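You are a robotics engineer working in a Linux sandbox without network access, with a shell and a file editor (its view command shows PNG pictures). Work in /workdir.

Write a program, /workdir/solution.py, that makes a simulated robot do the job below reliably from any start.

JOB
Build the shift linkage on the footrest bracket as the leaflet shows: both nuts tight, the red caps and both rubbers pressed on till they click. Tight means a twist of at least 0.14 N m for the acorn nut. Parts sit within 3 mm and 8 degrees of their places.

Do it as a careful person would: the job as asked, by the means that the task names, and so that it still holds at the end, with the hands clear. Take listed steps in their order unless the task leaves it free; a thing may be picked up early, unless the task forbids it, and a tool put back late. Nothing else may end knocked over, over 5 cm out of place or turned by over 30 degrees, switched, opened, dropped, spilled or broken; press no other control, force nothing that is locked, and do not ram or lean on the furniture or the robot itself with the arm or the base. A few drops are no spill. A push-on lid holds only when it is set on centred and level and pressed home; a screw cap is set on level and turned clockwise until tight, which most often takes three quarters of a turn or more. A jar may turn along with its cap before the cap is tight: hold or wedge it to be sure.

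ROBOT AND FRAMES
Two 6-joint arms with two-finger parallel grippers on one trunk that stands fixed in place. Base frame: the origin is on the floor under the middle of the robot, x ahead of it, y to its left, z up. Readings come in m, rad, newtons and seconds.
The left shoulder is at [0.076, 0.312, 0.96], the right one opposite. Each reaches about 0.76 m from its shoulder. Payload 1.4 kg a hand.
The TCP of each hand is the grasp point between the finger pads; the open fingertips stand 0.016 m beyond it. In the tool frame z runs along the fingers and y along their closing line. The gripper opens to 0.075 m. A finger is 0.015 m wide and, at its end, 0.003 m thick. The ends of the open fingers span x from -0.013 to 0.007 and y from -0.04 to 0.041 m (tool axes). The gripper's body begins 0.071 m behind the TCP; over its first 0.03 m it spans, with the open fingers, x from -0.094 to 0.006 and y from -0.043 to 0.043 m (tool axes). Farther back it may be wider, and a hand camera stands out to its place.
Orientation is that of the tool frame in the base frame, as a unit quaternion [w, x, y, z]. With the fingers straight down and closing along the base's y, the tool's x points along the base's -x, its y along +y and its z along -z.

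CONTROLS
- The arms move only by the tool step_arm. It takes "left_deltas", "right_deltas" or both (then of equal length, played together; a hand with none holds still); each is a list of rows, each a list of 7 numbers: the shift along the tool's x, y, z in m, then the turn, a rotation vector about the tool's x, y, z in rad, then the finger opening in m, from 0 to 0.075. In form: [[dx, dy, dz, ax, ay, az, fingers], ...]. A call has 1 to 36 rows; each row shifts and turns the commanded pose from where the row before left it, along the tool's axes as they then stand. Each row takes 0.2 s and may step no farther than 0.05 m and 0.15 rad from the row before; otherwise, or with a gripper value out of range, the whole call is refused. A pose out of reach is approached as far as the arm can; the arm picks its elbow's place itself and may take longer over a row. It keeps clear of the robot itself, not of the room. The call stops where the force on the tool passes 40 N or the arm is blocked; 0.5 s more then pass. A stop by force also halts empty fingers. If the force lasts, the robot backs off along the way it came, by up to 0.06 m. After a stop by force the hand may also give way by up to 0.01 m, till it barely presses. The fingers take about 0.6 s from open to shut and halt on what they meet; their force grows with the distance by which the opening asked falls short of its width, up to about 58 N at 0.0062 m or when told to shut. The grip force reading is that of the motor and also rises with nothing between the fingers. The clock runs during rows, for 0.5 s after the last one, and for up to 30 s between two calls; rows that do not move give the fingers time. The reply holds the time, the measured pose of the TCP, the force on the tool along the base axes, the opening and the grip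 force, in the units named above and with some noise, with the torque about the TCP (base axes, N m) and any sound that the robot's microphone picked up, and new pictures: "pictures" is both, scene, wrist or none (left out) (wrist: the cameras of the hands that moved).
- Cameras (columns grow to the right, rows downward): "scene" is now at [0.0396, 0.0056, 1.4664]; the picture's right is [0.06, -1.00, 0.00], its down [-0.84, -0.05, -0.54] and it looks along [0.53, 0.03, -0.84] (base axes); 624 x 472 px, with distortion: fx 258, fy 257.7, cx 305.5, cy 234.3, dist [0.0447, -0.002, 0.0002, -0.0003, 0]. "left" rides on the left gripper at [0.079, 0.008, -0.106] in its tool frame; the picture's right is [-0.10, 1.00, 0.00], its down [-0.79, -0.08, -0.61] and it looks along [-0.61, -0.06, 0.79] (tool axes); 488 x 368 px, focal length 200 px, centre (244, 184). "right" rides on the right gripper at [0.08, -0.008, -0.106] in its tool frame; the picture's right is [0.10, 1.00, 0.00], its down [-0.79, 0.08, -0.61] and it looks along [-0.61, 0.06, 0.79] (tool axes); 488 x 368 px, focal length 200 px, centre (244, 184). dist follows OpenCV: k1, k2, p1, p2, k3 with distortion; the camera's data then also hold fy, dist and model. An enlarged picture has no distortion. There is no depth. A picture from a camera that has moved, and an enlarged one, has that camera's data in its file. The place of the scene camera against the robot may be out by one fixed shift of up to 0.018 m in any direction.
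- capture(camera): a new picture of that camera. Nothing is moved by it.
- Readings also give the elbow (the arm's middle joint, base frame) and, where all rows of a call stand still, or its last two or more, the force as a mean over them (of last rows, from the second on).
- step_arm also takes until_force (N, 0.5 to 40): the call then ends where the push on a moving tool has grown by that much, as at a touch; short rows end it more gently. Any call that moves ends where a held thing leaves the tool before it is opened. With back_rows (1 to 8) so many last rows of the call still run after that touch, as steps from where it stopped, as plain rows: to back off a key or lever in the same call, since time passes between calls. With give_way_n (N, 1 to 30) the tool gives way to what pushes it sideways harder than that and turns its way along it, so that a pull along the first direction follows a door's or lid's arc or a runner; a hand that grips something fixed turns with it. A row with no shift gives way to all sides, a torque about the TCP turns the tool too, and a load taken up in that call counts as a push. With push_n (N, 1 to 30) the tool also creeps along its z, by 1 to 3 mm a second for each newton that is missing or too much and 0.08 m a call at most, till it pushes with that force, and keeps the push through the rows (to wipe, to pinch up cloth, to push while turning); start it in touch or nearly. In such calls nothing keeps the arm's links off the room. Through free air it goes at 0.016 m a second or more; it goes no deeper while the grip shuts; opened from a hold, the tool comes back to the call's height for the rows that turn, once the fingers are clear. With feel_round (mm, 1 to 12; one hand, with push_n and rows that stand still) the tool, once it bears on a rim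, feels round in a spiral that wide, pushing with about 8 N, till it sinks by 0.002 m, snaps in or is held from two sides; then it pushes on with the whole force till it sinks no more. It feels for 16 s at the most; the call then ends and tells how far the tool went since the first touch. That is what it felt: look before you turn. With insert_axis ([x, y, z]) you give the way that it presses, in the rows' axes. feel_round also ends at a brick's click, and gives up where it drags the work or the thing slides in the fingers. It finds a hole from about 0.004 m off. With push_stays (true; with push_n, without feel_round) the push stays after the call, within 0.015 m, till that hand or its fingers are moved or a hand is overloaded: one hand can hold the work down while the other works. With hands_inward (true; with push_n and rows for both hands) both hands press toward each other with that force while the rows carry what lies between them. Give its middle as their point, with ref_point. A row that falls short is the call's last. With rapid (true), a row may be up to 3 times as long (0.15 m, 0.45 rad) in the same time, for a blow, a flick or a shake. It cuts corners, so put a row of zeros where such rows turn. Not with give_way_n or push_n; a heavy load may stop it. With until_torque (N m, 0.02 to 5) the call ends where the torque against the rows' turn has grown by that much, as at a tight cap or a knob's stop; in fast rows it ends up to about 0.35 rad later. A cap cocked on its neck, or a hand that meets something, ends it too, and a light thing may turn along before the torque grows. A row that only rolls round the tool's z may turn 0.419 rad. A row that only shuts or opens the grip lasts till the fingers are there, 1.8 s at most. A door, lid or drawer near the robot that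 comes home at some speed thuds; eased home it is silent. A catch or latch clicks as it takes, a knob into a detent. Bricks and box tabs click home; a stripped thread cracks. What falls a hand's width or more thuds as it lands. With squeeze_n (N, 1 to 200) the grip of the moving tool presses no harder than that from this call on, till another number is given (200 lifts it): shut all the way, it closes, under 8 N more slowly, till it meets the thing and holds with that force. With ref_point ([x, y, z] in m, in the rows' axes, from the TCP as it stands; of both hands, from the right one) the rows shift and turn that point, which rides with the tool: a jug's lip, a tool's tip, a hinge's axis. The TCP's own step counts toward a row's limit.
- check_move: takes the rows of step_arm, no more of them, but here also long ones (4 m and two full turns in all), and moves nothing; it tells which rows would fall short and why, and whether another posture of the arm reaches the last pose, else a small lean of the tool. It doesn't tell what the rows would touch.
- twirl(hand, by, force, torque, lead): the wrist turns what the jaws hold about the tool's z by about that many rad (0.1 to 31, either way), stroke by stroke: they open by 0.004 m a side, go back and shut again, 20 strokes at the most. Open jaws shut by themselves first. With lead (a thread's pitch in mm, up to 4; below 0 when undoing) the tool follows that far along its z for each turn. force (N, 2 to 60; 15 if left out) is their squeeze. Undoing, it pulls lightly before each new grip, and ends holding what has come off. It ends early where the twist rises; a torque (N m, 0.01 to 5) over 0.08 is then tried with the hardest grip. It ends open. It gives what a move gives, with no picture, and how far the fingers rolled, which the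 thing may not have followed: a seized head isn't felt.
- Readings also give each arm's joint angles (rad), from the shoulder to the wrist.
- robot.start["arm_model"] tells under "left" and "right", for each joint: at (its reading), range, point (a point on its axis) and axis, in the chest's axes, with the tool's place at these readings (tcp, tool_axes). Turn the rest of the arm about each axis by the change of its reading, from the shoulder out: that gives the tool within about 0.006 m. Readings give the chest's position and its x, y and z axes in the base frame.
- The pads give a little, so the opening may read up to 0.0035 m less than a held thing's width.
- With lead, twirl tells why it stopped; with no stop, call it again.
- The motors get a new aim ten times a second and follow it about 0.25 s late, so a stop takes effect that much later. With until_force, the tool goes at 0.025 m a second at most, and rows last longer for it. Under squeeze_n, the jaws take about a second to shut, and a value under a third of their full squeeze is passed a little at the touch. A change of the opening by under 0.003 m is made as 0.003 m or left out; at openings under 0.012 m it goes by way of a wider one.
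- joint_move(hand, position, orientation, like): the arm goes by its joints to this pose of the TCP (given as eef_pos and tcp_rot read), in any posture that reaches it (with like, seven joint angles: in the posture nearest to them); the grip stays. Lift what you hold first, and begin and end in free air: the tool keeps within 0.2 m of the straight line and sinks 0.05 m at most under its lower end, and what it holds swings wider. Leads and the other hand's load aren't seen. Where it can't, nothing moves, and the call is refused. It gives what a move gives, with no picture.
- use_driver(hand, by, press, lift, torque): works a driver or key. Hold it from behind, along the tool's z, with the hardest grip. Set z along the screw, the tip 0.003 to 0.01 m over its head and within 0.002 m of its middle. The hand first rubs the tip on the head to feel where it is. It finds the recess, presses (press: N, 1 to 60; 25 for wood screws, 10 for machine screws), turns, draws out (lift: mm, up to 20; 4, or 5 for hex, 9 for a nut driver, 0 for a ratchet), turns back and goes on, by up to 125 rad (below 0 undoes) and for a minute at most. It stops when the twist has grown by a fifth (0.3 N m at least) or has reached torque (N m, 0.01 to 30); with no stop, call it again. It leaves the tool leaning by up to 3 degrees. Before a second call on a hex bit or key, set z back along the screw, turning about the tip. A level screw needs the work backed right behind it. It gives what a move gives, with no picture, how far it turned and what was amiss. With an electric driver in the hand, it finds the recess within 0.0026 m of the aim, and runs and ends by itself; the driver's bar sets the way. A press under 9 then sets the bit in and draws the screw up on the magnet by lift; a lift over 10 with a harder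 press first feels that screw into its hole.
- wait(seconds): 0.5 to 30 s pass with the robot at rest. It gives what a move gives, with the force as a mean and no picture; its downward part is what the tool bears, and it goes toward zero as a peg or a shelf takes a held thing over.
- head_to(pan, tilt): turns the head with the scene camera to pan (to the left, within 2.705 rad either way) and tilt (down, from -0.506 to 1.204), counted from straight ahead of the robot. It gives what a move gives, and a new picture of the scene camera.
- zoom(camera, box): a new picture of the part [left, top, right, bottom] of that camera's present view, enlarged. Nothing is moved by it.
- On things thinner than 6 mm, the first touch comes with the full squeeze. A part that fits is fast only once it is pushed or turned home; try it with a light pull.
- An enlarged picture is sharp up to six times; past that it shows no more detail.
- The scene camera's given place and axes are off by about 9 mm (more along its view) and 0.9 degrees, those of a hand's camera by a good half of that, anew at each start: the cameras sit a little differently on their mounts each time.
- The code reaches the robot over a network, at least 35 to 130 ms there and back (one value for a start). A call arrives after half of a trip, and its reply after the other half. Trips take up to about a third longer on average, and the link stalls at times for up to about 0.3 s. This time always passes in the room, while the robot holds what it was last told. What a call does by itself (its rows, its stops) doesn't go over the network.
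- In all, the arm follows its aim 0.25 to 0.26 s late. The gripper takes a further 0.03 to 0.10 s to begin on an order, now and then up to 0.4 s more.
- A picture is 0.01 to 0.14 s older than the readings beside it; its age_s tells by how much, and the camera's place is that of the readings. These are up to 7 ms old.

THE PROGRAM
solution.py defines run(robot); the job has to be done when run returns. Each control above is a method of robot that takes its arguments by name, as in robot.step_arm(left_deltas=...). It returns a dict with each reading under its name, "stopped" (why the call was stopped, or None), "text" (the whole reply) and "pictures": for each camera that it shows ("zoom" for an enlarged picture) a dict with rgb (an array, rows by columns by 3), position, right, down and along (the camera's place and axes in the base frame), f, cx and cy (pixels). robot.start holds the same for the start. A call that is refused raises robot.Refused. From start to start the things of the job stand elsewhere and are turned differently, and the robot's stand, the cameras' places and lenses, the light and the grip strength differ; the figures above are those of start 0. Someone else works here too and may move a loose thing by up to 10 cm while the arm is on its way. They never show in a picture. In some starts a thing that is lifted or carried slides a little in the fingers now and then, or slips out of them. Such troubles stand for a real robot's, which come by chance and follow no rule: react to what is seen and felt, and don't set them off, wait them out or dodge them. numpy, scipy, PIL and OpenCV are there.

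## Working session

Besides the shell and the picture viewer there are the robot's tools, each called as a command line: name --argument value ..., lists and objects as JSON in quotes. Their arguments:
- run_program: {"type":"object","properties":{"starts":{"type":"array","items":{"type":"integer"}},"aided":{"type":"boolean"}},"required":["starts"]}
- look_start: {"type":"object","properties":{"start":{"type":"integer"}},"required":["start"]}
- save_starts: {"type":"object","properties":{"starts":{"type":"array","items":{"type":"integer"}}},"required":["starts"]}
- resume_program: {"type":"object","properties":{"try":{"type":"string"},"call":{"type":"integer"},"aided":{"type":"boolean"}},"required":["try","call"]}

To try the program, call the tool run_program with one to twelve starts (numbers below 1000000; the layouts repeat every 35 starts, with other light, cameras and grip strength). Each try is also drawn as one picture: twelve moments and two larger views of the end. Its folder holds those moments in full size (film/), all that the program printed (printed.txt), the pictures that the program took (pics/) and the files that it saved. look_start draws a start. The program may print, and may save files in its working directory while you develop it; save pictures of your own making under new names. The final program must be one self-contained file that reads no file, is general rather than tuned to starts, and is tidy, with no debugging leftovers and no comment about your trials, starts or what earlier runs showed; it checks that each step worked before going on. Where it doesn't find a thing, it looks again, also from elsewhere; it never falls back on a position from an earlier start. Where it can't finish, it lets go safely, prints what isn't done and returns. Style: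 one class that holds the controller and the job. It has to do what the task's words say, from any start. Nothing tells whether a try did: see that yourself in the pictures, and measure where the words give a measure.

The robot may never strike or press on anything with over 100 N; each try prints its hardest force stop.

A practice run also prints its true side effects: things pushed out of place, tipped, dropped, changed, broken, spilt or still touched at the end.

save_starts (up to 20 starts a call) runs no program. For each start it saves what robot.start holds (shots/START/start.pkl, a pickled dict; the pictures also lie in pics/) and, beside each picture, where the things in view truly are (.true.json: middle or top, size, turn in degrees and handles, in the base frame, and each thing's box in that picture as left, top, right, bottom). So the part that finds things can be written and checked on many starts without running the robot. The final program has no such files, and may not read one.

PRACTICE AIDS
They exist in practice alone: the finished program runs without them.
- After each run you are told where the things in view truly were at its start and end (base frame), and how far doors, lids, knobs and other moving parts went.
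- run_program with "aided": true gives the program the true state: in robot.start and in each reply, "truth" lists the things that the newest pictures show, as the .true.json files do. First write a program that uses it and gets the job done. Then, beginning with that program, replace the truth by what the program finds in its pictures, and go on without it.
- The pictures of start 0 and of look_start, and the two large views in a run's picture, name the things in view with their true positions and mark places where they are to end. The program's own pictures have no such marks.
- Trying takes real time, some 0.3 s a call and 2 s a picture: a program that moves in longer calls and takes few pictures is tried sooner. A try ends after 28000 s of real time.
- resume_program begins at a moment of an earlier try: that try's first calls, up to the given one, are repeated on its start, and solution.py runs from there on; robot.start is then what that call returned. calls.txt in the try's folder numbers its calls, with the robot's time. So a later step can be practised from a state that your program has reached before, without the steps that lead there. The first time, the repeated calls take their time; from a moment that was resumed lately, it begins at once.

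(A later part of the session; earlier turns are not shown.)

```bash
cd /workdir && cat src/f_arm.py src/g_plan.py src/h_steps.py
```

```text
# ---------------------------------------------------------------- where an arm truly is

# An arm's faults: six joint offsets, six joint sags, and a step each for base, tool and play.
PLAY = np.r_[1.5, 1.5, 1.2, np.full(3, 0.3 * DEG)]
USUAL_FAULTS = np.r_[np.zeros(7), -0.3, -0.6, -0.75, np.zeros(20)] * DEG
FAULT_SPREAD = np.r_[np.array([0.6, 1.2, 1, 2.3, 1.4, 2.3, 0.01, 1, 1, 1, 1, 0.01]) * DEG,
                     12, 12, 12, 0.3 * DEG, 0.3 * DEG, 1.2 * DEG, 1, 1, 1, np.full(3, 0.2 * DEG), PLAY]
STIFFNESS = np.repeat((80e3, 10e3), 3)  # N mm for each rad by which a joint's aim leads its reading


def make_arm(hand, chain):
    side = 1 if hand == "left" else -1
    return Record(hand=hand, side=side, chain=chain, q=chain.at, base=EYE, mount=None, opening=75, held=None,
                  faults=USUAL_FAULTS.copy(), doubt=np.diag(FAULT_SPREAD ** 2), strain=np.zeros(6),
                  parked=backward(chain, pose([230, side * 500, 1000]) @ downward(side * 0.5)))


def joint_errors(arm, q, faults):
    T, J = forward(arm.chain, q)
    weight = apply(T, [-35, 0, -120]) - T[..., :3, 3]
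    load = J[..., 2, :] + J[..., 3, :] * weight[..., 1:2] - J[..., 4, :] * weight[..., :1]
    return faults[..., :6] + faults[..., 6:12] * load / 300


def true_pose(arm, q=None, faults=None):
    q, faults = arm.q if q is None else q, arm.faults if faults is None else faults
    T = forward(arm.chain, q + joint_errors(arm, q, faults))[0]
    return nudged(nudged(arm.base, faults[..., 12:18]) @ T @ nudged(EYE, faults[..., 18:24]), faults[..., 24:])


def joints_for(arm, T):
    """The joint readings at which the tool truly stands at T; NaN where it cannot."""
    base, tool, play = arm.faults[12:].reshape(3, 6)
    q = backward(arm.chain, inv(nudged(arm.base, base)) @ nudged(T, -play) @ inv(nudged(EYE, tool)))
    return q - joint_errors(arm, np.nan_to_num(q), arm.faults)


def load_slopes(arm, point):
    """The joint torques that make the tool push along, and twist about, the work frame's axes at a point."""
    steps = gap(true_pose(arm) @ pose(point), true_pose(arm, arm.q + np.eye(6) * 1e-3) @ pose(point))
    return steps * 1e3


def strain_for(arm, force, point):
    return load_slopes(arm, point)[:, 2] * -force / STIFFNESS


def fault_slopes(arm):
    return gap(true_pose(arm), true_pose(arm, faults=arm.faults + np.diag(FAULT_SPREAD) / 100)).T / FAULT_SPREAD * 100


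def pose_doubt(arm):
    slopes = fault_slopes(arm)
    return slopes @ arm.doubt @ slopes.T


def note_motion(arm, q):
    """Takes new joint readings; what was known about the play fades as the joints move."""
    travel = abs(q - arm.q).sum()
    if travel > 1e-3:
        keep = np.r_[np.ones(24), np.full(6, 0.96 * np.exp(-travel / 0.8))]
        arm.faults = arm.faults * keep
        arm.doubt = arm.doubt * np.outer(keep, keep) + np.diag((1 - keep ** 2) * FAULT_SPREAD ** 2)
    arm.q = q


def note_sighting(arm, T, information):
    """A Kalman update of the faults by a tool pose that match has found."""
    before = pose_doubt(arm)
    after = np.linalg.inv(np.linalg.inv(before) + information)
    gain = arm.doubt @ fault_slopes(arm).T @ np.linalg.inv(before)
    arm.faults = arm.faults + gain @ gap(true_pose(arm), T)
    arm.faults[24:] += gap(true_pose(arm), T)
    arm.doubt = arm.doubt - gain @ (before - after) @ gain.T


# ---------------------------------------------------------------- planning

MAP_CORNER, MAP_SIZE = np.array([-260, -600]), np.array([720, 1200])
MARGINS = np.array([2, 4, 7, 12, 18])


def height_maps(things, clutter):
    """Heights of everything on the bench, widened by each of the margins."""
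    heights = clutter.copy()
    tray = np.round(rectangle(297, 657, (25, 0), 18) - MAP_CORNER).astype(np.int32)
    cv2.fillConvexPoly(heights, tray, 0)
    cv2.polylines(heights, [tray], True, 8, 3)
    tops = [apply(T, s.corners) for shape, T in things for s in shape.solids]
    for corners in tops:
        layer = np.full_like(heights, MAT_LEVEL)
        hull = cv2.convexHull(np.round(corners[:, :2] - MAP_CORNER).astype(np.int32))
        np.maximum(heights, cv2.fillConvexPoly(layer, hull, int(round(corners[:, 2].max()))), out=heights)
    maps = [heights]
    for growth in np.diff(MARGINS, prepend=0):
        maps.append(grown(maps[-1], int(growth)))
    return np.array(maps[1:])


def overhead(maps, points, margins):
    """How high the points are above the maps with the given margin indices."""
    cells = np.clip(np.round(points[..., :2] - MAP_CORNER).astype(int), 0, MAP_SIZE - 1)
    return points[..., 2] - maps[margins, cells[..., 1], cells[..., 0]]


def posture_cost(arm, q):
    room, elbow = joint_room(arm.chain, q), np.nan_to_num(q[..., 2])
    cost = np.maximum(0, 1 - room / 0.35) ** 2 + 2 * np.maximum(0, 1 - elbow / 1.0) ** 2
    return np.where((room > 0.07) & (elbow > 0.42), cost, np.inf)


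def stance_cost(arm, maps, T, opening, rise):
    """The cost of working with the tool at T after coming straight down by rise; inf where it cannot."""
    cost = np.where((abs(T[..., 2, 1]) < 0.7) & (T[..., 2, 2] < 0.05), 0.0, np.inf)
    for height in (0, rise):
        if np.isfinite(cost).any():
            cost[np.isfinite(cost)] += posture_cost(arm, joints_for(arm, raised(T[np.isfinite(cost)], height))) / 2
    good, opening = np.flatnonzero(np.isfinite(cost)), np.broadcast_to(opening, cost.shape)
    for chunk in np.array_split(good, len(good) // 500 + 1):
        placed = apply(T.reshape(-1, 4, 4)[chunk], hand_points(opening.flat[chunk]))
        close = [(overhead(maps, placed, HAND_MARGINS + k) < (3.5 + 2 * k) * HAND_MARGINS).sum(1) for k in range(3)]
        cost.flat[chunk] += np.where(close[0], np.inf, 0.1 * np.sqrt(close[1:]).sum(0))
    return cost


def best_turns(arm, maps, places, symmetry, grips, widths, gaps, rise):
    """For each place of a part and each grip: the least cost, with its tool pose and opening."""
    T = places[:, None, None] @ turns(symmetry) @ grips[:, None]
    cost = np.array([stance_cost(arm, maps, T, widths[:, None] + extra, rise) + 0.8 * k for k, extra in enumerate(gaps)])
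    best = cost.min(0).argmin(-1)[..., None]
    cost = np.take_along_axis(cost, best[None], -1)[..., 0]
    return Record(cost=cost.min(0), opening=widths + np.array(gaps)[cost.argmin(0)],
                  tool=np.take_along_axis(T, best[..., None, None], 2)[:, :, 0])


def transfers(arms, maps, kind, way, starts, goals, goal_symmetry, rise):
    """The cheapest way to carry a part from each start to each goal in one grip."""
    plans = {}
    for arm in arms:
        pick = best_turns(arm, maps, starts, kind.symmetry, way.grips, way.widths, (15, 8), 45)
        usable = np.flatnonzero(np.isfinite(pick.cost).any(0))
        if len(usable):
            place = best_turns(arm, maps, goals, goal_symmetry, way.grips[usable], way.widths[usable], (8,), rise)
            cost = (pick.cost + way.costs)[:, None, usable] + place.cost
            for (i, j), k in np.ndenumerate(cost.argmin(-1)):
                if cost[i, j, k] < (plans[i, j].cost if (i, j) in plans else np.inf):
                    plans[i, j] = Record(cost=cost[i, j, k], arm=arm, width=way.widths[usable[k]],
                                         opening=pick.opening[i, usable[k]], pick=pick.tool[i, usable[k]],
                                         place=place.tool[j, k], goal=place.tool[j, k] @ inv(way.grips[usable[k]]))
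    return plans


def free_places(maps, kind, way):
    """Poses on the tray at which a part can be set down for a new grip."""
    spots = [[x, y, 0] for x, y in product((-85, -20, 50), (-270, -200, -80, 0, 80, 190, 260))]
    places = (pose(spots)[:, None] @ turns(18 if way.turned else 1) @ way.pose).reshape(-1, 4, 4)
    points = apply(places, kind.shape.points[::8]) * [1, 1, 0]
    return places[(overhead(maps, points, 2) >= 0).all(1)]


def plan_step(arms, maps, part, step, seat):
    """The next transfer for a step: to the seat, or else to a place from where a new grip gets there."""
    kind, start, goal = KINDS[part.kind], part.pose[None], raised(seat, step.short)[None]
    plans = [Record(**vars(plan), way=None, total=plan.cost)
             for plan in transfers(arms, maps, kind, part.way, start, goal, step.turns, step.rise).values()]
    for way in () if plans and plans[0].cost < 3 else kind.rests:
        places = free_places(maps, kind, way)
        onward = transfers(arms, maps, kind, way, places, goal, step.turns, step.rise)
        if onward:
            places, costs = places[[i for i, _ in onward]], [plan.cost for plan in onward.values()]
            for (_, j), plan in transfers(arms, maps, kind, part.way, start, places, kind.symmetry, 30).items():
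                plans.append(Record(**vars(plan), way=way, total=plan.cost + costs[j] + 1.5))
    if not plans:
        raise RuntimeError(f"no grip brings the {part.kind} to its place")
    return min(plans, key=lambda plan: plan.total)


def drawn_back(T, distance):
    """A tool pose moved upward at right angles to the fingers' closing line."""
    return pose(distance * unit(EZ - T[2, 1] * T[:3, 1])) @ T


def aligned(T, goal, free):
    """The goal for a part at T; a free part keeps its own turn about its axis."""
    if not free:
        return goal
    normal = np.cross(T[:3, 2], goal[:3, 2])
    return pose(goal[:3, 3], rot(unit(normal) * np.arctan2(np.linalg.norm(normal), T[:3, 2] @ goal[:3, 2])) @ T[:3, :3])


def line(A, B, spacing=20):
    step = gap(A, B)
    count = int(max(np.linalg.norm(step[:3]) / spacing, np.linalg.norm(step[3:]) / 0.1)) + 2
    return nudged(A, np.outer(np.linspace(0, 1, count), step))


def joint_line(arm, a, b):
    fine = forward(arm.chain, np.linspace(a, b, 21))[0]
    steps = gap(fine[:-1], fine[1:])
    count = max(np.linalg.norm(steps[:, :3], axis=1).max() / 25, np.linalg.norm(steps[:, 3:], axis=1).max() / 0.11)
    return np.linspace(a, b, int(20 * count) + 2)


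def route(arm, maps, goal):
    """Joint readings from here to a pose: straight up as far as needed, across, and straight down."""
    points = hand_points(arm.opening)
    if arm.held:
        points = np.vstack([points, apply(arm.held.pose, arm.held.shape.points[::12])])

    def clearance(path):
        path = np.vstack([np.linspace(a, b, 3) for a, b in zip(path, path[1:])])
        return overhead(maps, apply(true_pose(arm, path), points), 3).min()

    def climbs(T):
        paths = [joints_for(arm, line(T, raised(T, height))) for height in (0, 25, 50, 80, 120, 160)]
        return [path for path in paths if joint_room(arm.chain, path).min() > 0.02 and path[:, 2].min() > 0.25]

    pairs = sorted(product(climbs(true_pose(arm)) or [arm.q[None]], climbs(goal)), key=lambda pair: sum(map(len, pair)))
    vias = [[], [joints_for(arm, pose([-130, arm.side * 120, 190]) @ downward(0, 0.3))]]
    for via, (up, down) in product(vias, pairs):
        stops = [up[-1], *via, down[-1]]
        if np.isfinite(stops).all():
            across = np.vstack([joint_line(arm, a, b) for a, b in zip(stops, stops[1:])])
            if clearance(across) > 14:
                return np.vstack([up[:-1], across, down[-2::-1]])
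    raise RuntimeError(f"the {arm.hand} arm finds no free way")


# ---------------------------------------------------------------- the job

def make_step(name, kind, on, seat, entry, snug=None, short=0, free=False):
    """A part that goes down a stud to its seat, which is given in the frame of an earlier step's part.

    The stud stands entry above the seat; the hand lets go short of it; a free part may go on at any heading.
    """
    return Record(name=name, kind=kind, on=on, seat=pose(seat), entry=entry, snug=snug or entry, short=short,
                  rise=entry - short + 20, turns=ROUND if free else KINDS[kind].symmetry)


STEPS = [
    make_step("bushing", "bushing", None, (*PIVOT, 26), 29.8),
    make_step("lever", "lever", None, (*PIVOT, 30), 25.8, snug=12),
    make_step("washer", "washer", None, (*PIVOT, 42), 13.8, short=4),
    make_step("shift arm", "arm", None, (*SHAFT, 26), 29.8, snug=16.7),
    make_step("pivot nut", "nut", None, (*PIVOT, 45), 10.8, free=True),
    make_step("shaft nut", "nut", None, (*SHAFT, 45), 10.8, free=True),
    make_step("rod", "rod", "shift arm", (-CRANK, 70, 16), 16.3),
    make_step("lever's cap", "cap", "lever", (-CRANK, 0, 20), 8),
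    make_step("shift arm's cap", "cap", "shift arm", (-CRANK, 0, 24), 8.4),
    make_step("peg rubber", "peg rubber", None, (*POST, 26), 80.5, short=15),
    make_step("toe rubber", "toe rubber", "lever", (*TOE, 12), 36, short=8),
]


PLAN_AREA = (-190, 370, -460, 460)
CALIBRATION_STANCES = [((-70, 110, 170), -0.2, 0.25), ((-90, -40, 110), -0.9, 0.1), ((-100, -60, 100), 0.4, 0.6),
                       ((-10, 230, 150), -1.3, 0.3), ((-70, -30, 170), -0.3, 0.8)]
GAINS = np.repeat((0.65, 0.45), 3)
SPRING = 0.5  # N for each mm by which the tool is aimed into what it touches
LEVEL_DOUBT = {False: spread((4, 4, 0.3), 0.001), True: spread((4, 4, 0.3), (0.001, 0.001, 0.1))}
HELD_DOUBT = spread((1, 0.3, 1), (0.008, 0.03, 0.02))
BUILT_DOUBT = {"lever": spread(0.1, (0.001, 0.001, 0.04)), "arm": spread(0.05, (0.001, 0.001, 0.01))}
```

```bash
cd /workdir && cat src/i_ctrl.py
```

```text
class Fitter:
    """Drives the robot through the job."""

    def __init__(self, robot):
        self.robot = robot
        self.readings = {}
        chest = np.array(robot.start["chest position"])
        self.arms = [make_arm(hand, make_chain(robot.start["arm_model"][hand], chest)) for hand in HANDS]
        self.head = self.clutter = self.maps = None
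        self.loose, self.built = [], {}
        self.take_in(robot.start)

    # ------------------------------------------------------------ talking to the robot

    def call(self, name, **arguments):
        reply = getattr(self.robot, name)(**arguments)
        self.take_in(reply)
        return reply

    def take_in(self, reply):
        self.readings.update(reply)
        for arm in self.arms:
            q = backward(arm.chain, self.read_pose(arm))
            note_motion(arm, q if np.isfinite(q).all() else np.delete(self.reading(arm, "joint angles"), 2))

    def reading(self, arm, name):
        return np.array(self.readings[f"{arm.hand}_{name}"])

    def read_pose(self, arm):
        R = Rotation.from_quat(np.roll(self.reading(arm, "tcp_rot"), -1)).as_matrix()
        return pose(self.reading(arm, "eef_pos") * 1000, R)

    def picture(self, camera):
        return make_view(self.call("capture", camera=camera)["pictures"][camera])

    def zoom(self, camera, view, pixel, factor):
        half = view.size / 2 / factor
        middle = np.clip(pixel, half, view.size - half)
        return make_view(self.call("zoom", camera=camera, box=[*map(float, middle - half), *map(float, middle + half)])
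                         ["pictures"]["zoom"])

    # ------------------------------------------------------------ moving

    def follow(self, arm, path, **options):
        """Plays a path of joint readings as steps of the tool; returns why it was stopped, or None."""
        if not np.isfinite(path).all():
            raise RuntimeError(f"the {arm.hand} arm cannot reach that far")
        poses = forward(arm.chain, path + arm.strain)[0]
        steps = inv(poses[:-1]) @ poses[1:]
        rows = np.c_[steps[:, :3, 3] / 1000, rotvec(steps[:, :3, :3]),
                     np.full(len(steps), 0 if arm.held else arm.opening / 1000)]
        for first in range(0, len(rows), 36):
            reply = self.call("step_arm", **{f"{arm.hand}_deltas": rows[first:first + 36].tolist()}, **options)
            if reply["stopped"]:
                arm.strain = np.zeros(6)
                return reply["stopped"]
        arm.strain = arm.strain + path[-1] - arm.q
        return None

    def move(self, arm, goal, spacing=10, push=0, point=(0, 0, 0)):
        """Goes straight to a pose, and presses down at a point of the tool by push newtons more."""
        path = joints_for(arm, line(true_pose(arm), goal, spacing))
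        return self.follow(arm, path + np.linspace(0, strain_for(arm, push, point), len(path)))

    def stand(self, arm, rows=1, **options):
        return self.follow(arm, np.tile(arm.q, (rows + 1, 1)), **options)

    def relax(self, arm):
        """Takes back what the joints' aims have run ahead while the tool was held up."""
        self.follow(arm, np.linspace(arm.q, arm.q - arm.strain, 4))

    def travel(self, arm, goal):
        arm.strain = np.zeros(6)
        stop = self.follow(arm, route(arm, self.maps, goal))
        arm.strain = np.zeros(6)
        if stop:
            raise RuntimeError(f"the {arm.hand} arm was stopped on its way: {stop}")

    def park(self, arm):
        if abs(arm.q - arm.parked).max() > 0.1:
            self.travel(arm, true_pose(arm, arm.parked))

    def open_hand(self, arm, opening):
        arm.held, arm.opening = None, opening
        self.stand(arm, 2)

    def settle(self, arm, goal, tolerance):
        """Corrects by the joint readings until the tool is near a goal; True if it was there already."""
        for count in range(6):
            error = gap(true_pose(arm), goal)
            if (abs(error) < np.repeat(tolerance, (2, 1, 3))).all():
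                return count == 0
            self.move(arm, nudged(true_pose(arm), error * np.where(abs(error) > np.repeat((3, 0.02), 3), 1, GAINS)))
        return False

    def guide(self, arm, aim, tolerance, part=None):
        """Corrects and looks until the tool is where aim() wants it."""
        for _ in range(4):
            if self.settle(arm, aim(), tolerance):
                return
            self.look(arm, part)

    # ------------------------------------------------------------ seeing

    def find_station(self):
        """Finds the station with the head camera and tells the arms where they stand."""
        for arm in self.arms:
            self.follow(arm, joint_line(arm, arm.q, arm.parked))
        for pan in (0.15, -0.25, 0.55):
            wide = make_view(self.call("head_to", pan=pan, tilt=0.98)["pictures"]["scene"])
            view = self.zoom("scene", wide, wide.centre, 465 / wide.f)
            station = target(STATION, EYE)
            guesses = [inv(view.pose) @ turn(EZ, pan - 0.15) @ pose([x, y, 744]) @ turn(EZ, yaw + 0.15 - pan)
                       for x, y, yaw in product((400, 480, 560), (-80, 20, 120, 220), (-0.06, 0, 0.06))]
            self.head, _ = find_carrier([view], inv(guesses[16]), spread(200, 0.3), EYE, [station], (), guesses, 45, 2)
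            if station.score > 0.3:
                self.head_views()
                work = view.pose @ inv(self.head)
                for arm in self.arms:
                    arm.base = pose(self.head[:3, 3]) @ turn(EZ, -heading(work)) @ pose(-view.pose[:3, 3])
                return
        raise RuntimeError("the bracket is not in sight")

    def head_views(self):
        wide = self.picture("scene")
        views = [self.zoom("scene", wide, wide.centre, 465 / wide.f)]
        for spot in product((-70, 130), (-290, 0, 290), (0,)):
            views.append(self.zoom("scene", wide, project(wide, apply(inv(self.head), spot)), 1400 / wide.f))
        self.head, _ = match(views, self.head, spread(20, 0.03), EYE, [target(STATION, EYE)], reaches=(7, 5, 3, 2, 2))
        return views

    def survey(self):
        for arm in self.arms:
            self.park(arm)
        views = self.head_views()
        plan = plan_view(views, self.head, PLAN_AREA)
        self.clutter = clutter_map(plan)
        self.loose = self.find_parts(plan, views)
        self.update_maps()

    def update_maps(self, without=None):
        parts = [part for part in [*self.loose, *self.built.values()] if part is not without]
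        self.maps = height_maps([(STATION, EYE)] + [(part.shape, part.pose) for part in parts], self.clutter)

    def calibrate(self, arm):
        """Finds the hand camera on its tool, and the arm's faults from views of the station."""
        self.open_hand(arm, 75)
        wide = self.picture(arm.hand)
        nominal = pose([79.5, 7.8 * arm.side, -106.2], (inv(self.read_pose(arm)) @ wide.pose)[:3, :3])
        view = self.zoom(arm.hand, wide, (244, 230), 2.2)
        arm.mount, score = find_mount([(view, 1000 * self.reading(arm, "width"))], nominal)
        seen = 0
        for spot, yaw, lean in CALIBRATION_STANCES:
            T = pose(np.multiply(spot, [1, arm.side, 1])) @ downward(yaw * arm.side, lean)
            if np.isfinite(stance_cost(arm, self.maps, T[None], 75, 0)[0]):
                self.travel(arm, T)
                seen += self.look(arm, close=False) > 0.35
        self.park(arm)
        if seen < 2:
            raise RuntimeError(f"the {arm.hand} hand's camera does not find the bracket")

    def look(self, arm, part=None, close=True):
        """Updates the poses of the tool, of what it holds and of one loose part; returns the station's score."""
        views = [self.picture(arm.hand)]
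        T, doubt = true_pose(arm), pose_doubt(arm)
        screens = hand_screens(1000 * self.reading(arm, "width"))
        station = target(STATION, EYE)
        targets = [station] + [target(p.shape, p.pose, BUILT_DOUBT.get(p.kind)) for p in self.built.values()]
        if arm.held:
            targets.append(target(arm.held.shape, arm.held.grip, arm.held.doubt, riding=True))
            targets[-1].pose = arm.held.pose
        start = find_tool(views[0], T, doubt, arm.mount, targets, screens)
        if part:
            covers = [(shape, inv(arm.mount) @ place, -0.7) for shape, place in screens]
            tries = [target(part.shape, guess, LEVEL_DOUBT[part.way.turned])
                     for guess in sweep_level(views[0], start @ arm.mount, part, covers, 5 if part.score else 18)]
            for attempt in tries:
                match(views, start, spread(0, 0), arm.mount, [attempt], screens, (4, 3, 2))
            targets.append(max(tries, key=lambda t: t.score, default=target(part.shape, part.pose)))
        if close:
            focus = apply(inv(start), apply(part.pose, part.shape.points.mean(0))) if part else [0, 0, 18]
            views.append(self.zoom(arm.hand, views[0], project(views[0], apply(inv(arm.mount), focus)), 2.6))
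        T, information = match(views, T, doubt, arm.mount, targets, screens, (4, 3, 2, 2), start)
        if station.score > 0.3:
            note_sighting(arm, T, information)
        for thing, found in zip([*self.built.values(), *filter(None, [arm.held, part])], targets[1:]):
            thing.score = found.score
            if found.score > 0.3 and found.doubt is not None:
                thing.pose = found.pose if thing is not part else true_pose(arm) @ inv(T) @ found.pose
        self.seen = views, targets, T, screens
        return station.score

    # ------------------------------------------------------------ handling

    def pick(self, part, plan):
        arm, grip, surveyed = plan.arm, inv(part.pose) @ plan.pick, part.pose
        arm.opening = plan.opening
        self.update_maps()
        self.travel(arm, drawn_back(plan.pick, 45))
        self.look(arm, part)
        for distance, tolerance in ((30, (3, 5, 0.02)), (10, (1.8, 3, 0.015)), (0, (1.2, 1, 0.012))):
            self.guide(arm, lambda: drawn_back(part.pose @ grip, distance), tolerance, part)
            if part.score < 0.3 or (abs(gap(surveyed, part.pose)) > np.repeat((15, 0.3), 3)).any():
                self.move(arm, drawn_back(true_pose(arm), 45 - distance))
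                raise RuntimeError(f"the {part.kind} is not where it was seen")
        offset = (inv(true_pose(arm)) @ part.pose @ grip)[:3, 3] * [1, 0, 1]
        arm.held = make_part(part.kind, pose(offset) @ inv(grip))
        arm.held.grip, arm.held.doubt, arm.held.width = arm.held.pose, HELD_DOUBT, plan.width
        self.stand(arm, 3, squeeze_n=KINDS[part.kind].squeeze)
        arm.opening = 1000 * self.reading(arm, "width")
        self.loose = [other for other in self.loose if other is not part]
        self.update_maps()
        self.move(arm, raised(true_pose(arm), 25))
        self.look(arm)

    def holder(self, arm, goal, free):
        """The tool pose that brings the held part to a goal."""
        return aligned(true_pose(arm) @ arm.held.pose, goal, free) @ inv(arm.held.pose)

    def height_over(self, arm, goal):
        return (true_pose(arm) @ arm.held.pose)[2, 3] - goal[2, 3]

    def let_go(self, arm, rise):
        self.relax(arm)
        self.open_hand(arm, arm.held.width + 9)
        self.move(arm, drawn_back(true_pose(arm), rise))

    def set_down(self, plan):
        arm, free = plan.arm, KINDS[plan.arm.held.kind].symmetry == ROUND
        self.travel(arm, raised(plan.place, 30))
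        self.look(arm)
        for height, tolerance in ((10, (5, 3, 0.015)), (0, (5, 0.8, 0.012))):
            self.guide(arm, lambda: self.holder(arm, raised(plan.goal, height), free), tolerance)
        self.let_go(arm, 45)

    def feed(self, arm, seat, bottom, free, stride, forces):
        """Lowers the held part toward a height over its seat, in line with it; False if it is held up.

        Where it is held up, the push grows in steps of forces[0] to forces[1].
        """
        height, force = self.height_over(arm, seat()), 0
        while height > bottom and force < forces[1]:
            drop, push = (0, forces[0]) if force > 2 else (np.clip(height - bottom + 1, 2, stride), 0)
            error = gap(true_pose(arm), self.holder(arm, raised(seat(), height), free)) * GAINS
            self.move(arm, nudged(raised(true_pose(arm), -drop), error), 3, push, arm.held.pose[:3, 3])
            self.look(arm)
            before, height = height, self.height_over(arm, seat())
            force = max(0, force + push + SPRING * (drop - before + height))
        return height <= bottom

    def seat(self, step):
        return (self.built[step.on].pose if step.on else EYE) @ step.seat

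    def place(self, step, plan):
        arm, free = plan.arm, step.turns == ROUND
        copy = turn(EZ, heading(inv(self.seat(step)) @ plan.goal))

        def seat():
            return self.seat(step) @ copy

        self.travel(arm, self.holder_at(arm, raised(plan.goal, step.rise)))
        self.look(arm)
        for height in sorted({step.entry, step.snug}, reverse=True):
            self.guide(arm, lambda: self.holder(arm, raised(seat(), height + 3.5), free), (1, 1.5, 0.01))
            arm.held.doubt = None
        if not self.feed(arm, seat, step.snug - 3, free, 2.5, (1, 14)):
            raise RuntimeError(f"the {step.name} does not go on")
        if not self.feed(arm, seat, step.short + 1, free, 7, (3, 30)):
            raise RuntimeError(f"the {step.name} does not go home")
        self.built[step.name] = make_part(step.kind, seat())
        self.let_go(arm, 40)
        self.update_maps()
        self.look(arm)

    def holder_at(self, arm, goal):
        return goal @ inv(arm.held.pose)

    def attempt(self, step):
        for _ in range(4):
            self.survey()
            seat = self.seat(step)
            parts = [part for part in self.loose if part.kind == step.kind]
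            if not parts:
                raise RuntimeError(f"no {step.kind} is in sight")
            part = min(parts, key=lambda part: np.linalg.norm(part.pose[:2, 3] - seat[:2, 3]))
            self.update_maps(without=part)
            plan = plan_step(self.arms, self.maps, part, step, seat)
            self.pick(part, plan)
            if plan.way is None:
                return self.place(step, plan)
            self.set_down(plan)
        raise RuntimeError(f"the {step.name} cannot be turned the right way")

    def prepare(self):
        self.find_station()
        self.survey()
        for arm in self.arms:
            self.calibrate(arm)
```

```bash
cd /workdir && for f in build hooks truth r1 x0 x2 lg show refit bundle common n2; do echo "#### $f"; cat dev/$f.py; done
```

```text
#### build
import sys,glob,pickle,base64,zlib
s=''.join(open(f).read() for f in sorted(glob.glob('/workdir/src/*.py')))
if len(sys.argv)>1:
    s+='\n\n'+open('/workdir/dev/hooks.py').read()+open('/workdir/dev/truth.py').read()
    st=None
    if len(sys.argv)>2:
        n,b=pickle.load(open(glob.glob(f'/workdir/runs/{sys.argv[2]}*/checks.pkl')[0],'rb'))[sys.argv[3]];b=b if isinstance(b,bytes) else pickle.dumps(b);st=base64.b64encode(zlib.compress(b)).decode();print('call',n)
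    s+=f'STATE={st!r}\n'+open(f'/workdir/dev/{sys.argv[1]}.py').read()
    if 'def run(' not in open(f'/workdir/dev/{sys.argv[1]}.py').read():s+=open('/workdir/dev/x0.py').read()
open('/workdir/solution.py','w').write(s)
#### hooks
import pickle,json,time,traceback,base64,zlib,copy as _copy
np.set_printoptions(suppress=True,precision=2,linewidth=220)
U=np.array([1,1,1,DEG,DEG,DEG])
def fmt(v):return '['+' '.join(f'{x:.1f}' for x in np.ravel(v))+']'
class Dev(Fitter):
    n=0;tag='';S=None
    def __init__(s,robot,state=None):
        s.looks=[];s.lines=[];s.things={};s.checks={};s.heads=[]
        if state is None:Fitter.__init__(s,robot)
        else:
            s.__dict__.update(pickle.loads(zlib.decompress(base64.b64decode(state))));s.robot=robot
            for p in [*s.loose,*s.built.values(),*[a.held for a in s.arms if a.held]]:
                p.shape=KINDS[p.kind].shape
                if p.way is not None:p.way=min(KINDS[p.kind].rests,key=lambda w:abs(w.pose-p.way.pose).sum())
            s.take_in(robot.start);s.update_maps()
    def note(s,*a):s.lines.append(f'{s.n:4d} '+' '.join(map(str,a)))
    def say(s,*a):s.note(*a);print(s.n,*a)
    def checkpoint(s,name):
        d={k:v for k,v in s.__dict__.items() if k not in('robot','looks','lines','checks','maps','seen','heads','call','truth')}
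        d['readings']={k:v for k,v in s.readings.items() if k not in('pictures','text','arm_model','truth')}
        big=[s.clutter,s.things,*[x for K in KINDS.values() for x in(K.shape,*K.rests)],*[a.chain for a in s.arms]]
        s.checks[str(name)]=(s.n,_copy.deepcopy(d,{id(b):b for b in big}))
        if isinstance(name,str):s.note('CHECKPOINT',name)
    def call(s,name,**kw):
        s.n+=1;r=Fitter.call(s,name,**kw)
        if name not in('zoom','capture'):
            h=kw.get('hand') or('left' if 'left_deltas' in kw else 'right');rows=np.array(kw.get(h+'_deltas',[[0]*7]));a=s.arms[h=='right']
            extra=[l for l in r['text'].split('\n') if not l.startswith(('time_s','left_','right_','chest','head pan','left joints','right joints','truth'))]
            s.note(name[:4],h[0],len(rows),'cmd',fmt(true_pose(a)[:3,:3]@rows[:,:3].sum(0)*1000),'at',fmt(true_pose(a)[:3,3]),'F',fmt(s.reading(a,'ft_force')),'T',s.reading(a,'torque'),'w',f"{s.reading(a,'width')*1000:.1f}/{s.reading(a,'grip_force'):.0f}",{k:v for k,v in kw.items() if 'deltas' not in k} or '',str(r['stopped'] or '')[:200],' '.join(extra)[:300])
        if r.get('truth'):
            s.truth=r['truth']
        return r
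    def head_views(s):
        s.things={};call=s.call
        def spy(name,**kw):
            r=call(name,**kw)
            for t in r.get('truth') or []:s.things[t['name'],round(t['centre'][0],3),round(t['centre'][1],3)]=t
            return r
        s.call=spy
        try:V=Fitter.head_views(s)
        finally:del s.call
        if s.S is None and s.things:s.S=station_of({'truth':list(s.things.values())})
        s.heads.append(dict(n=s.n,views=[pack(v) for v in V],head=s.head,S=s.S,things=list(s.things.values()),built={k:(p.kind,p.pose) for k,p in s.built.items()}))
        return V
    def look(s,arm,part=None,close=True):
        T0=true_pose(arm);sc=Fitter.look(s,arm,part,close);V,tg,T,scr=s.seen
        names=['station']+[p.kind for p in [*s.built.values(),*filter(None,[arm.held,part])]]
        s.looks.append(dict(n=s.n,hand=arm.hand,views=[pack(v) for v in V],T=T,mount=arm.mount,width=1000*s.reading(arm,'width'),targets=[(k,t.pose,t.riding,t.score) for k,t in zip(names,tg)],loose=bool(part)))
        o=f'    look sc {sc:.2f}/{tg[0].count} d {fmt(gap(T0,T)/U)}'
        if s.built:o+=' built '+' '.join(f'{p.score:.2f}' for p in s.built.values())
        if 'lever' in s.built:o+=f" lv {heading(s.built['lever'].pose)/DEG:.1f}"
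        if part:o+=f' {part.kind} {part.score:.2f} at {fmt(part.pose[:3,3])} {heading(part.pose)/DEG:.1f}'
        if arm.held:P=true_pose(arm)@arm.held.pose;o+=f' held {arm.held.score:.2f} slid {fmt(gap(arm.held.grip,arm.held.pose)/U)} at {fmt(P[:3,3])} tilt {fmt(P[:2,2]/DEG)} yaw {heading(P)/DEG:.1f}'
        s.note(o+s.truly(arm));s.checkpoint(s.n);return sc
    def truly(s,arm):
        if not arm.held or s.S is None:return ''
        P=(true_pose(arm)@arm.held.pose)[:3,3];c=[t for t in getattr(s,'truth',[]) if NAMES.get(t['name'])==arm.held.kind]
        if not c:return ''
        t=min(c,key=lambda t:np.linalg.norm(np.array(t['centre'])*1000-s.S-P))
        return f" TRUE {fmt(np.array(t['centre'])*1000-s.S)} t{t['tilt']} y{t['yaw']+90}"
    def pick(s,part,plan):
        s.note('PICK',part.kind,plan.arm.hand,'cost',round(plan.cost,2),'relay' if plan.way else 'direct','from',fmt(part.pose[:3,3]),'z',fmt(plan.pick[:3,2]*10),'x',fmt(plan.pick[:3,0]*10),'place z',fmt(plan.place[:3,2]*10),'x',fmt(plan.place[:3,0]*10),'open',plan.opening)
        return Fitter.pick(s,part,plan)
    def finish(s):
        open('log.txt','w').write('\n'.join(s.lines)+'\n');pickle.dump(s.looks,open('looks.pkl','wb'));pickle.dump(s.checks,open('checks.pkl','wb'));pickle.dump(s.heads,open('heads.pkl','wb'))
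def pack(v):return dict(jpg=cv2.imencode('.jpg',v.rgb,[cv2.IMWRITE_JPEG_QUALITY,96,cv2.IMWRITE_JPEG_SAMPLING_FACTOR,cv2.IMWRITE_JPEG_SAMPLING_FACTOR_444])[1],f=v.f,centre=v.centre)
def station_of(r):
    for t in r['truth']:
        if t['name']=='washer rest':return np.array(t['centre'])*1000-[-75,255,7]
#### truth
import json
NAMES={'shift lever':'lever','large foot peg rubber':'peg rubber','shift arm':'arm','small toe rubber':'toe rubber','pivot bushing':'bushing','rod retaining cap':'cap','acorn nut':'nut','thrust washer':'washer','shift rod':'rod'}
def truth_parts(things,S):
    out=[]
    for t in things:
        if t['name'] not in NAMES:continue
        kind=NAMES[t['name']];K=KINDS[kind];mid=(K.shape.points.max(0)+K.shape.points.min(0))/2
        if 'rubber' in kind and t['tilt']>45: way=K.rests[0];R=turn(EZ,(t['yaw']-90)*DEG)@way.pose
        else: way=K.rests[-1] if 'rubber' in kind else K.rests[0];R=turn(EZ,(t['yaw']+90)*DEG)@way.pose
        R[:3,3]=np.array(t['centre'])*1000-S-R[:3,:3]@mid
        if kind=='rod':R[2,3]=16
        elif kind=='washer':R[2,3]=14
        else:R[2,3]=way.pose[2,3]+ground_level(*(np.array(t['centre'])*1000-S)[:2])
        out.append(make_part(kind,R,way))
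    return out
def from_truth(s,plan,views):
    out=[]
    for p in truth_parts(list(s.things.values()),s.S):
        if abs(p.pose[0,3])>75 or abs(p.pose[1,3])>140:out.append(p)
    return out
Dev.find_parts=from_truth
def grab(d,step):
    for k in range(3):
        d.survey();seat=d.seat(step)
        part=min([p for p in d.loose if p.kind==step.kind],key=lambda p:np.linalg.norm(p.pose[:2,3]-seat[:2,3]))
        d.update_maps(without=part);plan=plan_step(d.arms,d.maps,part,step,seat)
        try:d.pick(part,plan)
        except RuntimeError as e:d.say(e);continue
        if plan.way is None:return plan,plan.arm,seat
        d.set_down(plan)
def tr(d,*names):return [(t['name'][-6:],fmt(np.array(t['centre'])*1000-d.S),t['tilt'],t['yaw']+90) for t in d.truth if any(n in t['name'] for n in names) and abs(t['centre'][0]*1000-d.S[0])<85 and abs(t['centre'][1]*1000-d.S[1])<130]
#### r1
def run(robot):
    d=Dev(robot,STATE)
    try:
        if STATE is None:d.prepare();d.checkpoint('ready')
        for step in STEPS[:4]:
          if step.name in d.built:continue
          for k in range(3):
            d.note('STEP',step.name)
            try:d.attempt(step)
            except RuntimeError as e:
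                d.say(e)
                if any(a.held for a in d.arms):return
            else:d.say('done',step.name);d.checkpoint(step.name);break
          else:return
        for a in d.arms:d.park(a)
    except Exception:d.say(traceback.format_exc()[-600:])
    finally:d.checkpoint('end');d.finish()
#### x0
def run(robot):
    d=Dev(robot,STATE)
    try:test(d,*d.arms)
    except Exception:d.say(traceback.format_exc()[-700:])
    finally:d.finish()
#### x2
def test(d,L,R):
    step=STEPS[4]
    d.built['lever'].pose=pose([-5,40,31.8])@turn(EY,4*DEG)@turn(EZ,2.4*DEG)
    plan,a,seat=grab(d,step)
    d.travel(a,d.holder_at(a,raised(plan.goal,step.rise)));d.look(a)
    d.guide(a,lambda:d.holder(a,raised(seat,step.entry+3.5),True),(1,1.5,.01));a.held.doubt=None
    d.feed(a,lambda:seat,0,True,2.5,(1,6))
    T=true_pose(a);c=seat[:3,3]
    d.say(stance_cost(a,d.maps,pose(c)@turn(EZ,np.arange(-12,12)*15*DEG)@pose(-c)@raised(T,-8),27,0).round(1))
#### lg
import sys,re
run=sys.argv[1];a=int(sys.argv[2]);b=int(sys.argv[3]) if len(sys.argv)>3 else 10**9
import glob
for l in open(sorted(glob.glob(f'/workdir/runs/{run}*/log.txt'))[0]):
    m=re.match(r' *(\d+) ',l)
    if m and a<=int(m[1])<=b:
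        l=re.sub(r' +',' ',l.strip());l=l.replace('-0.0 ','0 ').replace('-0.0]','0]').replace('[0.0 ','[0 ').replace(' 0.0 ',' 0 ').replace(' 0.0]',' 0]')
        if 'T' not in sys.argv[4:]:l=re.sub(r' T \[[^\]]*\]','',l)
        print(l[:260])
#### show
exec(open('/workdir/dev/common.py').read());src('c_parts')
def unpack(d):
    rgb=cv2.imdecode(d['jpg'],1);return make_view(dict(rgb=rgb,f=d['f'],cx=d['centre'][0]+.5,cy=d['centre'][1]+.5,position=[0,0,0],right=EX,down=EY,along=EZ))
def shape_of(k):return STATION if k=='station' else KINDS[k].shape
def overlay(l,vi,scale=1.25,dots=True):
    v=unpack(l['views'][vi]);M=l['mount'];C=[(s,inv(M)@p,-.7) for s,p in hand_screens(l['width'])]
    P=[(shape_of(k),inv(M if r else l['T']@M)@T,r) for k,T,r,_ in l['targets']]
    it=[(outline(v,s,T,C+[(a,b,.15) for a,b,_ in P if b is not T],spacing=6)[1],(255,0,255) if r else(0,255,0) if s is STATION else(0,255,255)) for s,T,r in P]
    im=draw(v,it if dots else [],scale);cv2.putText(im,str(l['n']),(4,16),0,.6,(255,255,0),2);return im
if __name__=='__main__':
    L=pickle.load(open(f'/workdir/runs/{sys.argv[1]}/looks.pkl','rb'));ims=[]
    for a in sys.argv[2:]:
        n=int(a.strip('wr'));l=min(L,key=lambda l:abs(l['n']-n));ims.append(overlay(l,0 if 'w' in a else -1,1.25 if len(sys.argv)>6 else 1.6,'r' not in a))
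    save('a.png',tile(ims,3 if len(ims)>4 else min(2,len(ims))))
#### refit
exec(open('/workdir/dev/show.py').read().split("if __name__")[0]);src('e_find')
L=pickle.load(open(glob.glob(f'/workdir/runs/{sys.argv[1]}*/looks.pkl')[0],'rb'));kind=sys.argv[2];ims=[]
for a in sys.argv[3:]:
    l=min(L,key=lambda l:abs(l['n']-int(a)));V=[unpack(v) for v in l['views']];scr=hand_screens(l['width'])
    i=max(k for k,t in enumerate(l['targets']) if t[0]==kind);k,P,r,_=l['targets'][i];best=None
    D=spread(1.5,.05)
    for G in likely_poses(P,D,40):
        t=target(KINDS[kind].shape,G,spread(3,.1),r)
        match(V,l['T'],spread(0,0),l['mount'],[t],scr,(7,5,3,2))
        if best is None or t.score>best.score:best=t
    W=l['T']@best.pose if r else best.pose
    print(l['n'],round(best.score,2),W[:3,3],'tilt',W[:2,2]/DEG,'yaw',heading(W)/DEG)
    l['targets'][i]=(k,best.pose,r,0);ims.append(overlay(l,-1,1.1))
save('a.png',tile(ims,3))
#### bundle
# usage: bundle.py kind stride runs...   refines the float literals of <kind>_solids in c_parts.py
import re
A=__import__('sys').argv;__name__='x';exec(open('/workdir/dev/show.py').read())
kind,stride=A[1],int(A[2]);fn=kind.replace(' ','_')+'_solids';text=open('/workdir/src/c_parts.py').read()
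a=text.index('def '+fn);b=text.index('\n\n\n',a);body=text[a:b]
lits=list(dict.fromkeys(re.findall(r'(?<![\w.])\d+\.\d+',body)));x0=np.array(list(map(float,lits)));x=x0.copy()
def code(x,f=repr):return re.sub(r'(?<![\w.])\d+\.\d+',lambda m:f(float(x[lits.index(m.group())])),body)
def build(x,like=None):
    g=dict(globals());exec(code(x),g);return make_shape(g[fn](),like)
L=[]
for pat in A[3:]:
    for d in sorted(glob.glob(f'/workdir/runs/{pat}/looks.pkl')):L+=[l for l in pickle.load(open(d,'rb')) if any(t[0]==kind and t[3]>.3 for t in l['targets'])][::stride]
print(len(L),'looks')
for it,reach in enumerate(eval(os.environ.get('R','(4,3,2,2)'))):
    S=build(x);dP=np.stack([(build(x+1e-3*e,S).points-S.points)/1e-3 for e in np.eye(len(x))],-1);n=len(x)
    HH=np.eye(n)/(.15*np.minimum(x0,10)+.02)**2;bb=HH@(x0-x);sc=[]
    for l in L:
        V=[unpack(v) for v in l['views']];M=l['mount'];scr=hand_screens(l['width']) if l['width'] is not None else []
        tg=[];mine=[]
        for j,(k,T,r,s0) in enumerate(l['targets']):
            loose=l['loose'] and j==len(l['targets'])-1
            dbt=None if k=='station' else spread((1,.3,1),(.008,.03,.02)) if r else spread((4,4,.1),(.001,.001,.1)) if loose else spread((.3,.3,.3),(.003,.003,.03))
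            if s0<.3 and k!='station':dbt=None
            t=target(S if k==kind else shape_of(k),T,dbt,r);tg.append(t)
            if k==kind and s0>.3:mine.append(t)
        T,_=match(V,l['T'],spread(3,.02),M,tg,scr,(reach,),l['T']);l['T']=T;l['targets']=[(k,t.pose,r,s0) for (k,_,r,s0),t in zip(l['targets'],tg)]
        for t in mine:
            sc.append(t.score);H=np.zeros((n+6,n+6));g=np.zeros(n+6);H[n:,n:]=np.linalg.inv(spread(3,.02) if kind=='station' else t.doubt)
            W=inv(M if t.riding else T@M);cov=[(s,inv(M)@p,-.7) for s,p in scr]+[(o.shape,inv(M if o.riding else T@M)@o.pose,.15) for o in tg if o is not t]
            if t.doubt is not None and not t.riding and l['loose'] and t is tg[-1]:
                lv=[w.pose[2,3]+(16 if kind=='rod' else 14 if kind=='washer' else ground_level(*t.pose[:2,3])) for w in KINDS[kind].rests];dz=min(np.array(lv)-t.pose[2,3],key=abs);g[n+2]+=H[n+2,n+2]*dz
            for v in V:
                idx,px,nm=outline(v,S,W@t.pose,cov)
                if not len(idx):continue
                miss,w=find_edges(v,px,nm,reach);pts=apply(t.pose,S.points[idx]);P=apply(W,pts);s=v.f/P[:,2]
                sl=np.c_[nm,-(nm*P[:,:2]).sum(1)/P[:,2]]*s[:,None]@W[:3,:3]
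                J=np.c_[np.einsum('ij,ijk->ik',sl@t.pose[:3,:3],dP[idx]),sl,np.cross(pts-t.pose[:3,3],sl)]
                tr=w/(1+(miss/(.35*reach))**2)**2/(.4+.04*s**2);H+=J.T@(J*tr[:,None]);g+=J.T@(tr*miss)
            K=H[:n,n:]@np.linalg.inv(H[n:,n:]);HH+=H[:n,:n]-K@H[n:,:n];bb+=g[:n]-K@g[n:]
    x=x+1.3*np.linalg.solve(HH,bb);print('score',round(np.mean(sc),3),flush=True)
print(' '.join(f'{a}>{b:.2f}' for a,b in zip(lits,x)))
if os.environ.get('W'):
    seen=set()
    def f(v):
        return f'{v:.2f}' if v>.95 else f'{v:.3f}'
    text=open('/workdir/src/c_parts.py').read();open('/workdir/src/c_parts.py','w').write(text.replace(body,code(x,f)))
#### common
import sys,pickle,glob,os,time,warnings
import numpy as np
np.set_printoptions(suppress=True,precision=2,linewidth=200)
def src(*names):
    for n in names: exec(compile(open(f'/workdir/src/{n}.py').read(),f'/workdir/src/{n}.py','exec'),globals())
def save(fn,im): cv2.imwrite('/workdir/tmp/'+fn,im[...,::-1])
def tile(ims,cols):
    h=max(i.shape[0] for i in ims);w=max(i.shape[1] for i in ims);rows=-(-len(ims)//cols)
    M=np.zeros((h*rows,w*cols,3),np.uint8)
    for k,i in enumerate(ims):M[k//cols*h:k//cols*h+i.shape[0],k%cols*w:k%cols*w+i.shape[1]]=i
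    return M
def draw(v,items,scale=1.5):
    im=cv2.resize(v.rgb,None,fx=scale,fy=scale,interpolation=cv2.INTER_CUBIC)
    for u,col in items:
        for p in u: cv2.circle(im,tuple(np.round(((p+.5)*scale-.5)*16).astype(int)),11,col,-1,cv2.LINE_AA,4)
    return im
def read(r,h): return pose(np.array(r[h+'_eef_pos'])*1000,Rotation.from_quat(np.roll(r[h+'_tcp_rot'],-1)).as_matrix())
def load(run): return pickle.load(open(f'/workdir/runs/{run}/log.pkl','rb'))
src('a_geom','b_shape','d_vision')
def plot(*ys,title='',size=(700,150)):
    im=np.full((size[1],size[0],3),255,np.uint8);lo=min(np.nanmin(y) for y in ys);hi=max(np.nanmax(y) for y in ys)+1e-9
    Y=lambda y:size[1]-8-(y-lo)/(hi-lo)*(size[1]-16)
    if lo<0<hi:cv2.line(im,(0,int(Y(0))),(size[0],int(Y(0))),(200,200,200))
    for y,c in zip(ys,[(0,0,220),(230,0,0),(0,150,0),(0,0,0),(200,120,0),(160,0,160)]):
        P=np.c_[np.linspace(45,size[0]-4,len(y)),Y(np.nan_to_num(np.array(y,float)))].round().astype(np.int32);cv2.polylines(im,[P],False,c,1,cv2.LINE_AA)
        for p in P:cv2.circle(im,tuple(p),1,c,-1)
    for t,o in((f'{hi:.2f}',(0,12)),(f'{lo:.2f}',(0,size[1]-4)),(title,(0,size[1]//2))):cv2.putText(im,t,o,0,.4,(0,0,0),1,cv2.LINE_AA)
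    im[-1]=0;return im

def station_of(r):
    for t in r['truth']:
        if t['name']=='washer rest':return np.array(t['centre'])*1000-[-75,255,7]
        if t['name']=='shift rod':return np.array(t['centre'])*1000-[120,-10,20]
#### n2
exec(open('/workdir/dev/common.py').read());src('c_parts','e_find','f_arm','g_plan','h_steps')
exec(open('/workdir/dev/truth.py').read())
for n in range(int(sys.argv[1]),20,2):
    st=pickle.load(open(f'/workdir/shots/{n}/start.pkl','rb'));th=json.load(open(glob.glob(f'/workdir/shots/{n}/pics/*scene.true.json')[0]))['things']
    S=station_of({'truth':th});arms=[make_arm(h,make_chain(st['arm_model'][h],np.array(st['chest position']))) for h in HANDS]
    for a in arms:a.base=pose(-S)
    parts=truth_parts(th,S);t0=time.time()
    clutter=np.full(MAP_SIZE[::-1],MAT_LEVEL,np.int16);clutter[:]=np.clip((np.arange(720)-260-230)*1.75,-4,270)
    built={};out=[]
    for step in STEPS:
      seat=(built[step.on].pose if step.on else EYE)@step.seat;o=step.kind[:3]+':'
      for _ in range(3):
        mine=[p for p in parts if p.kind==step.kind]
        if not mine:o+='??';break
        part=min(mine,key=lambda p:np.linalg.norm(p.pose[:2,3]-seat[:2,3]))
        maps=height_maps([(STATION,EYE)]+[(p.shape,p.pose) for p in parts+list(built.values()) if p is not part],clutter)
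        try:pl=plan_step(arms,maps,part,step,seat);pl.part=part
        except RuntimeError:o+='--';break
        a=pl.arm;lean=np.arctan2(-pl.place[2,0],-pl.place[2,2])/DEG;o+=f'{a.hand[0]}{pl.cost:.1f}/{lean:.0f}'
        try:
            a.q=a.parked;a.held=None;a.opening=pl.opening;route(a,maps,raised(pl.pick,45));o+='.'
            a.q=joints_for(a,raised(pl.pick,20));a.held=make_part(step.kind,inv(pl.place)@pl.goal);a.opening=pl.width
            route(a,height_maps([(STATION,EYE)]+[(p.shape,p.pose) for p in parts+list(built.values()) if p is not pl.part],clutter),raised(pl.place,step.rise if pl.way is None else 30));o+='.'
            a.q=joints_for(a,pl.place);a.held=None;route(a,maps,true_pose(a,a.parked))
        except RuntimeError:o+='NOWAY'
        if pl.way is None:parts=[x for x in parts if x is not pl.part];break
        pl.part.pose,pl.part.way=pl.goal,pl.way
      built[step.name]=make_part(step.kind,seat);out.append(o.replace('..',''))
    print(n,S[:2],' '.join(out),round(time.time()-t0,1),flush=True)
```

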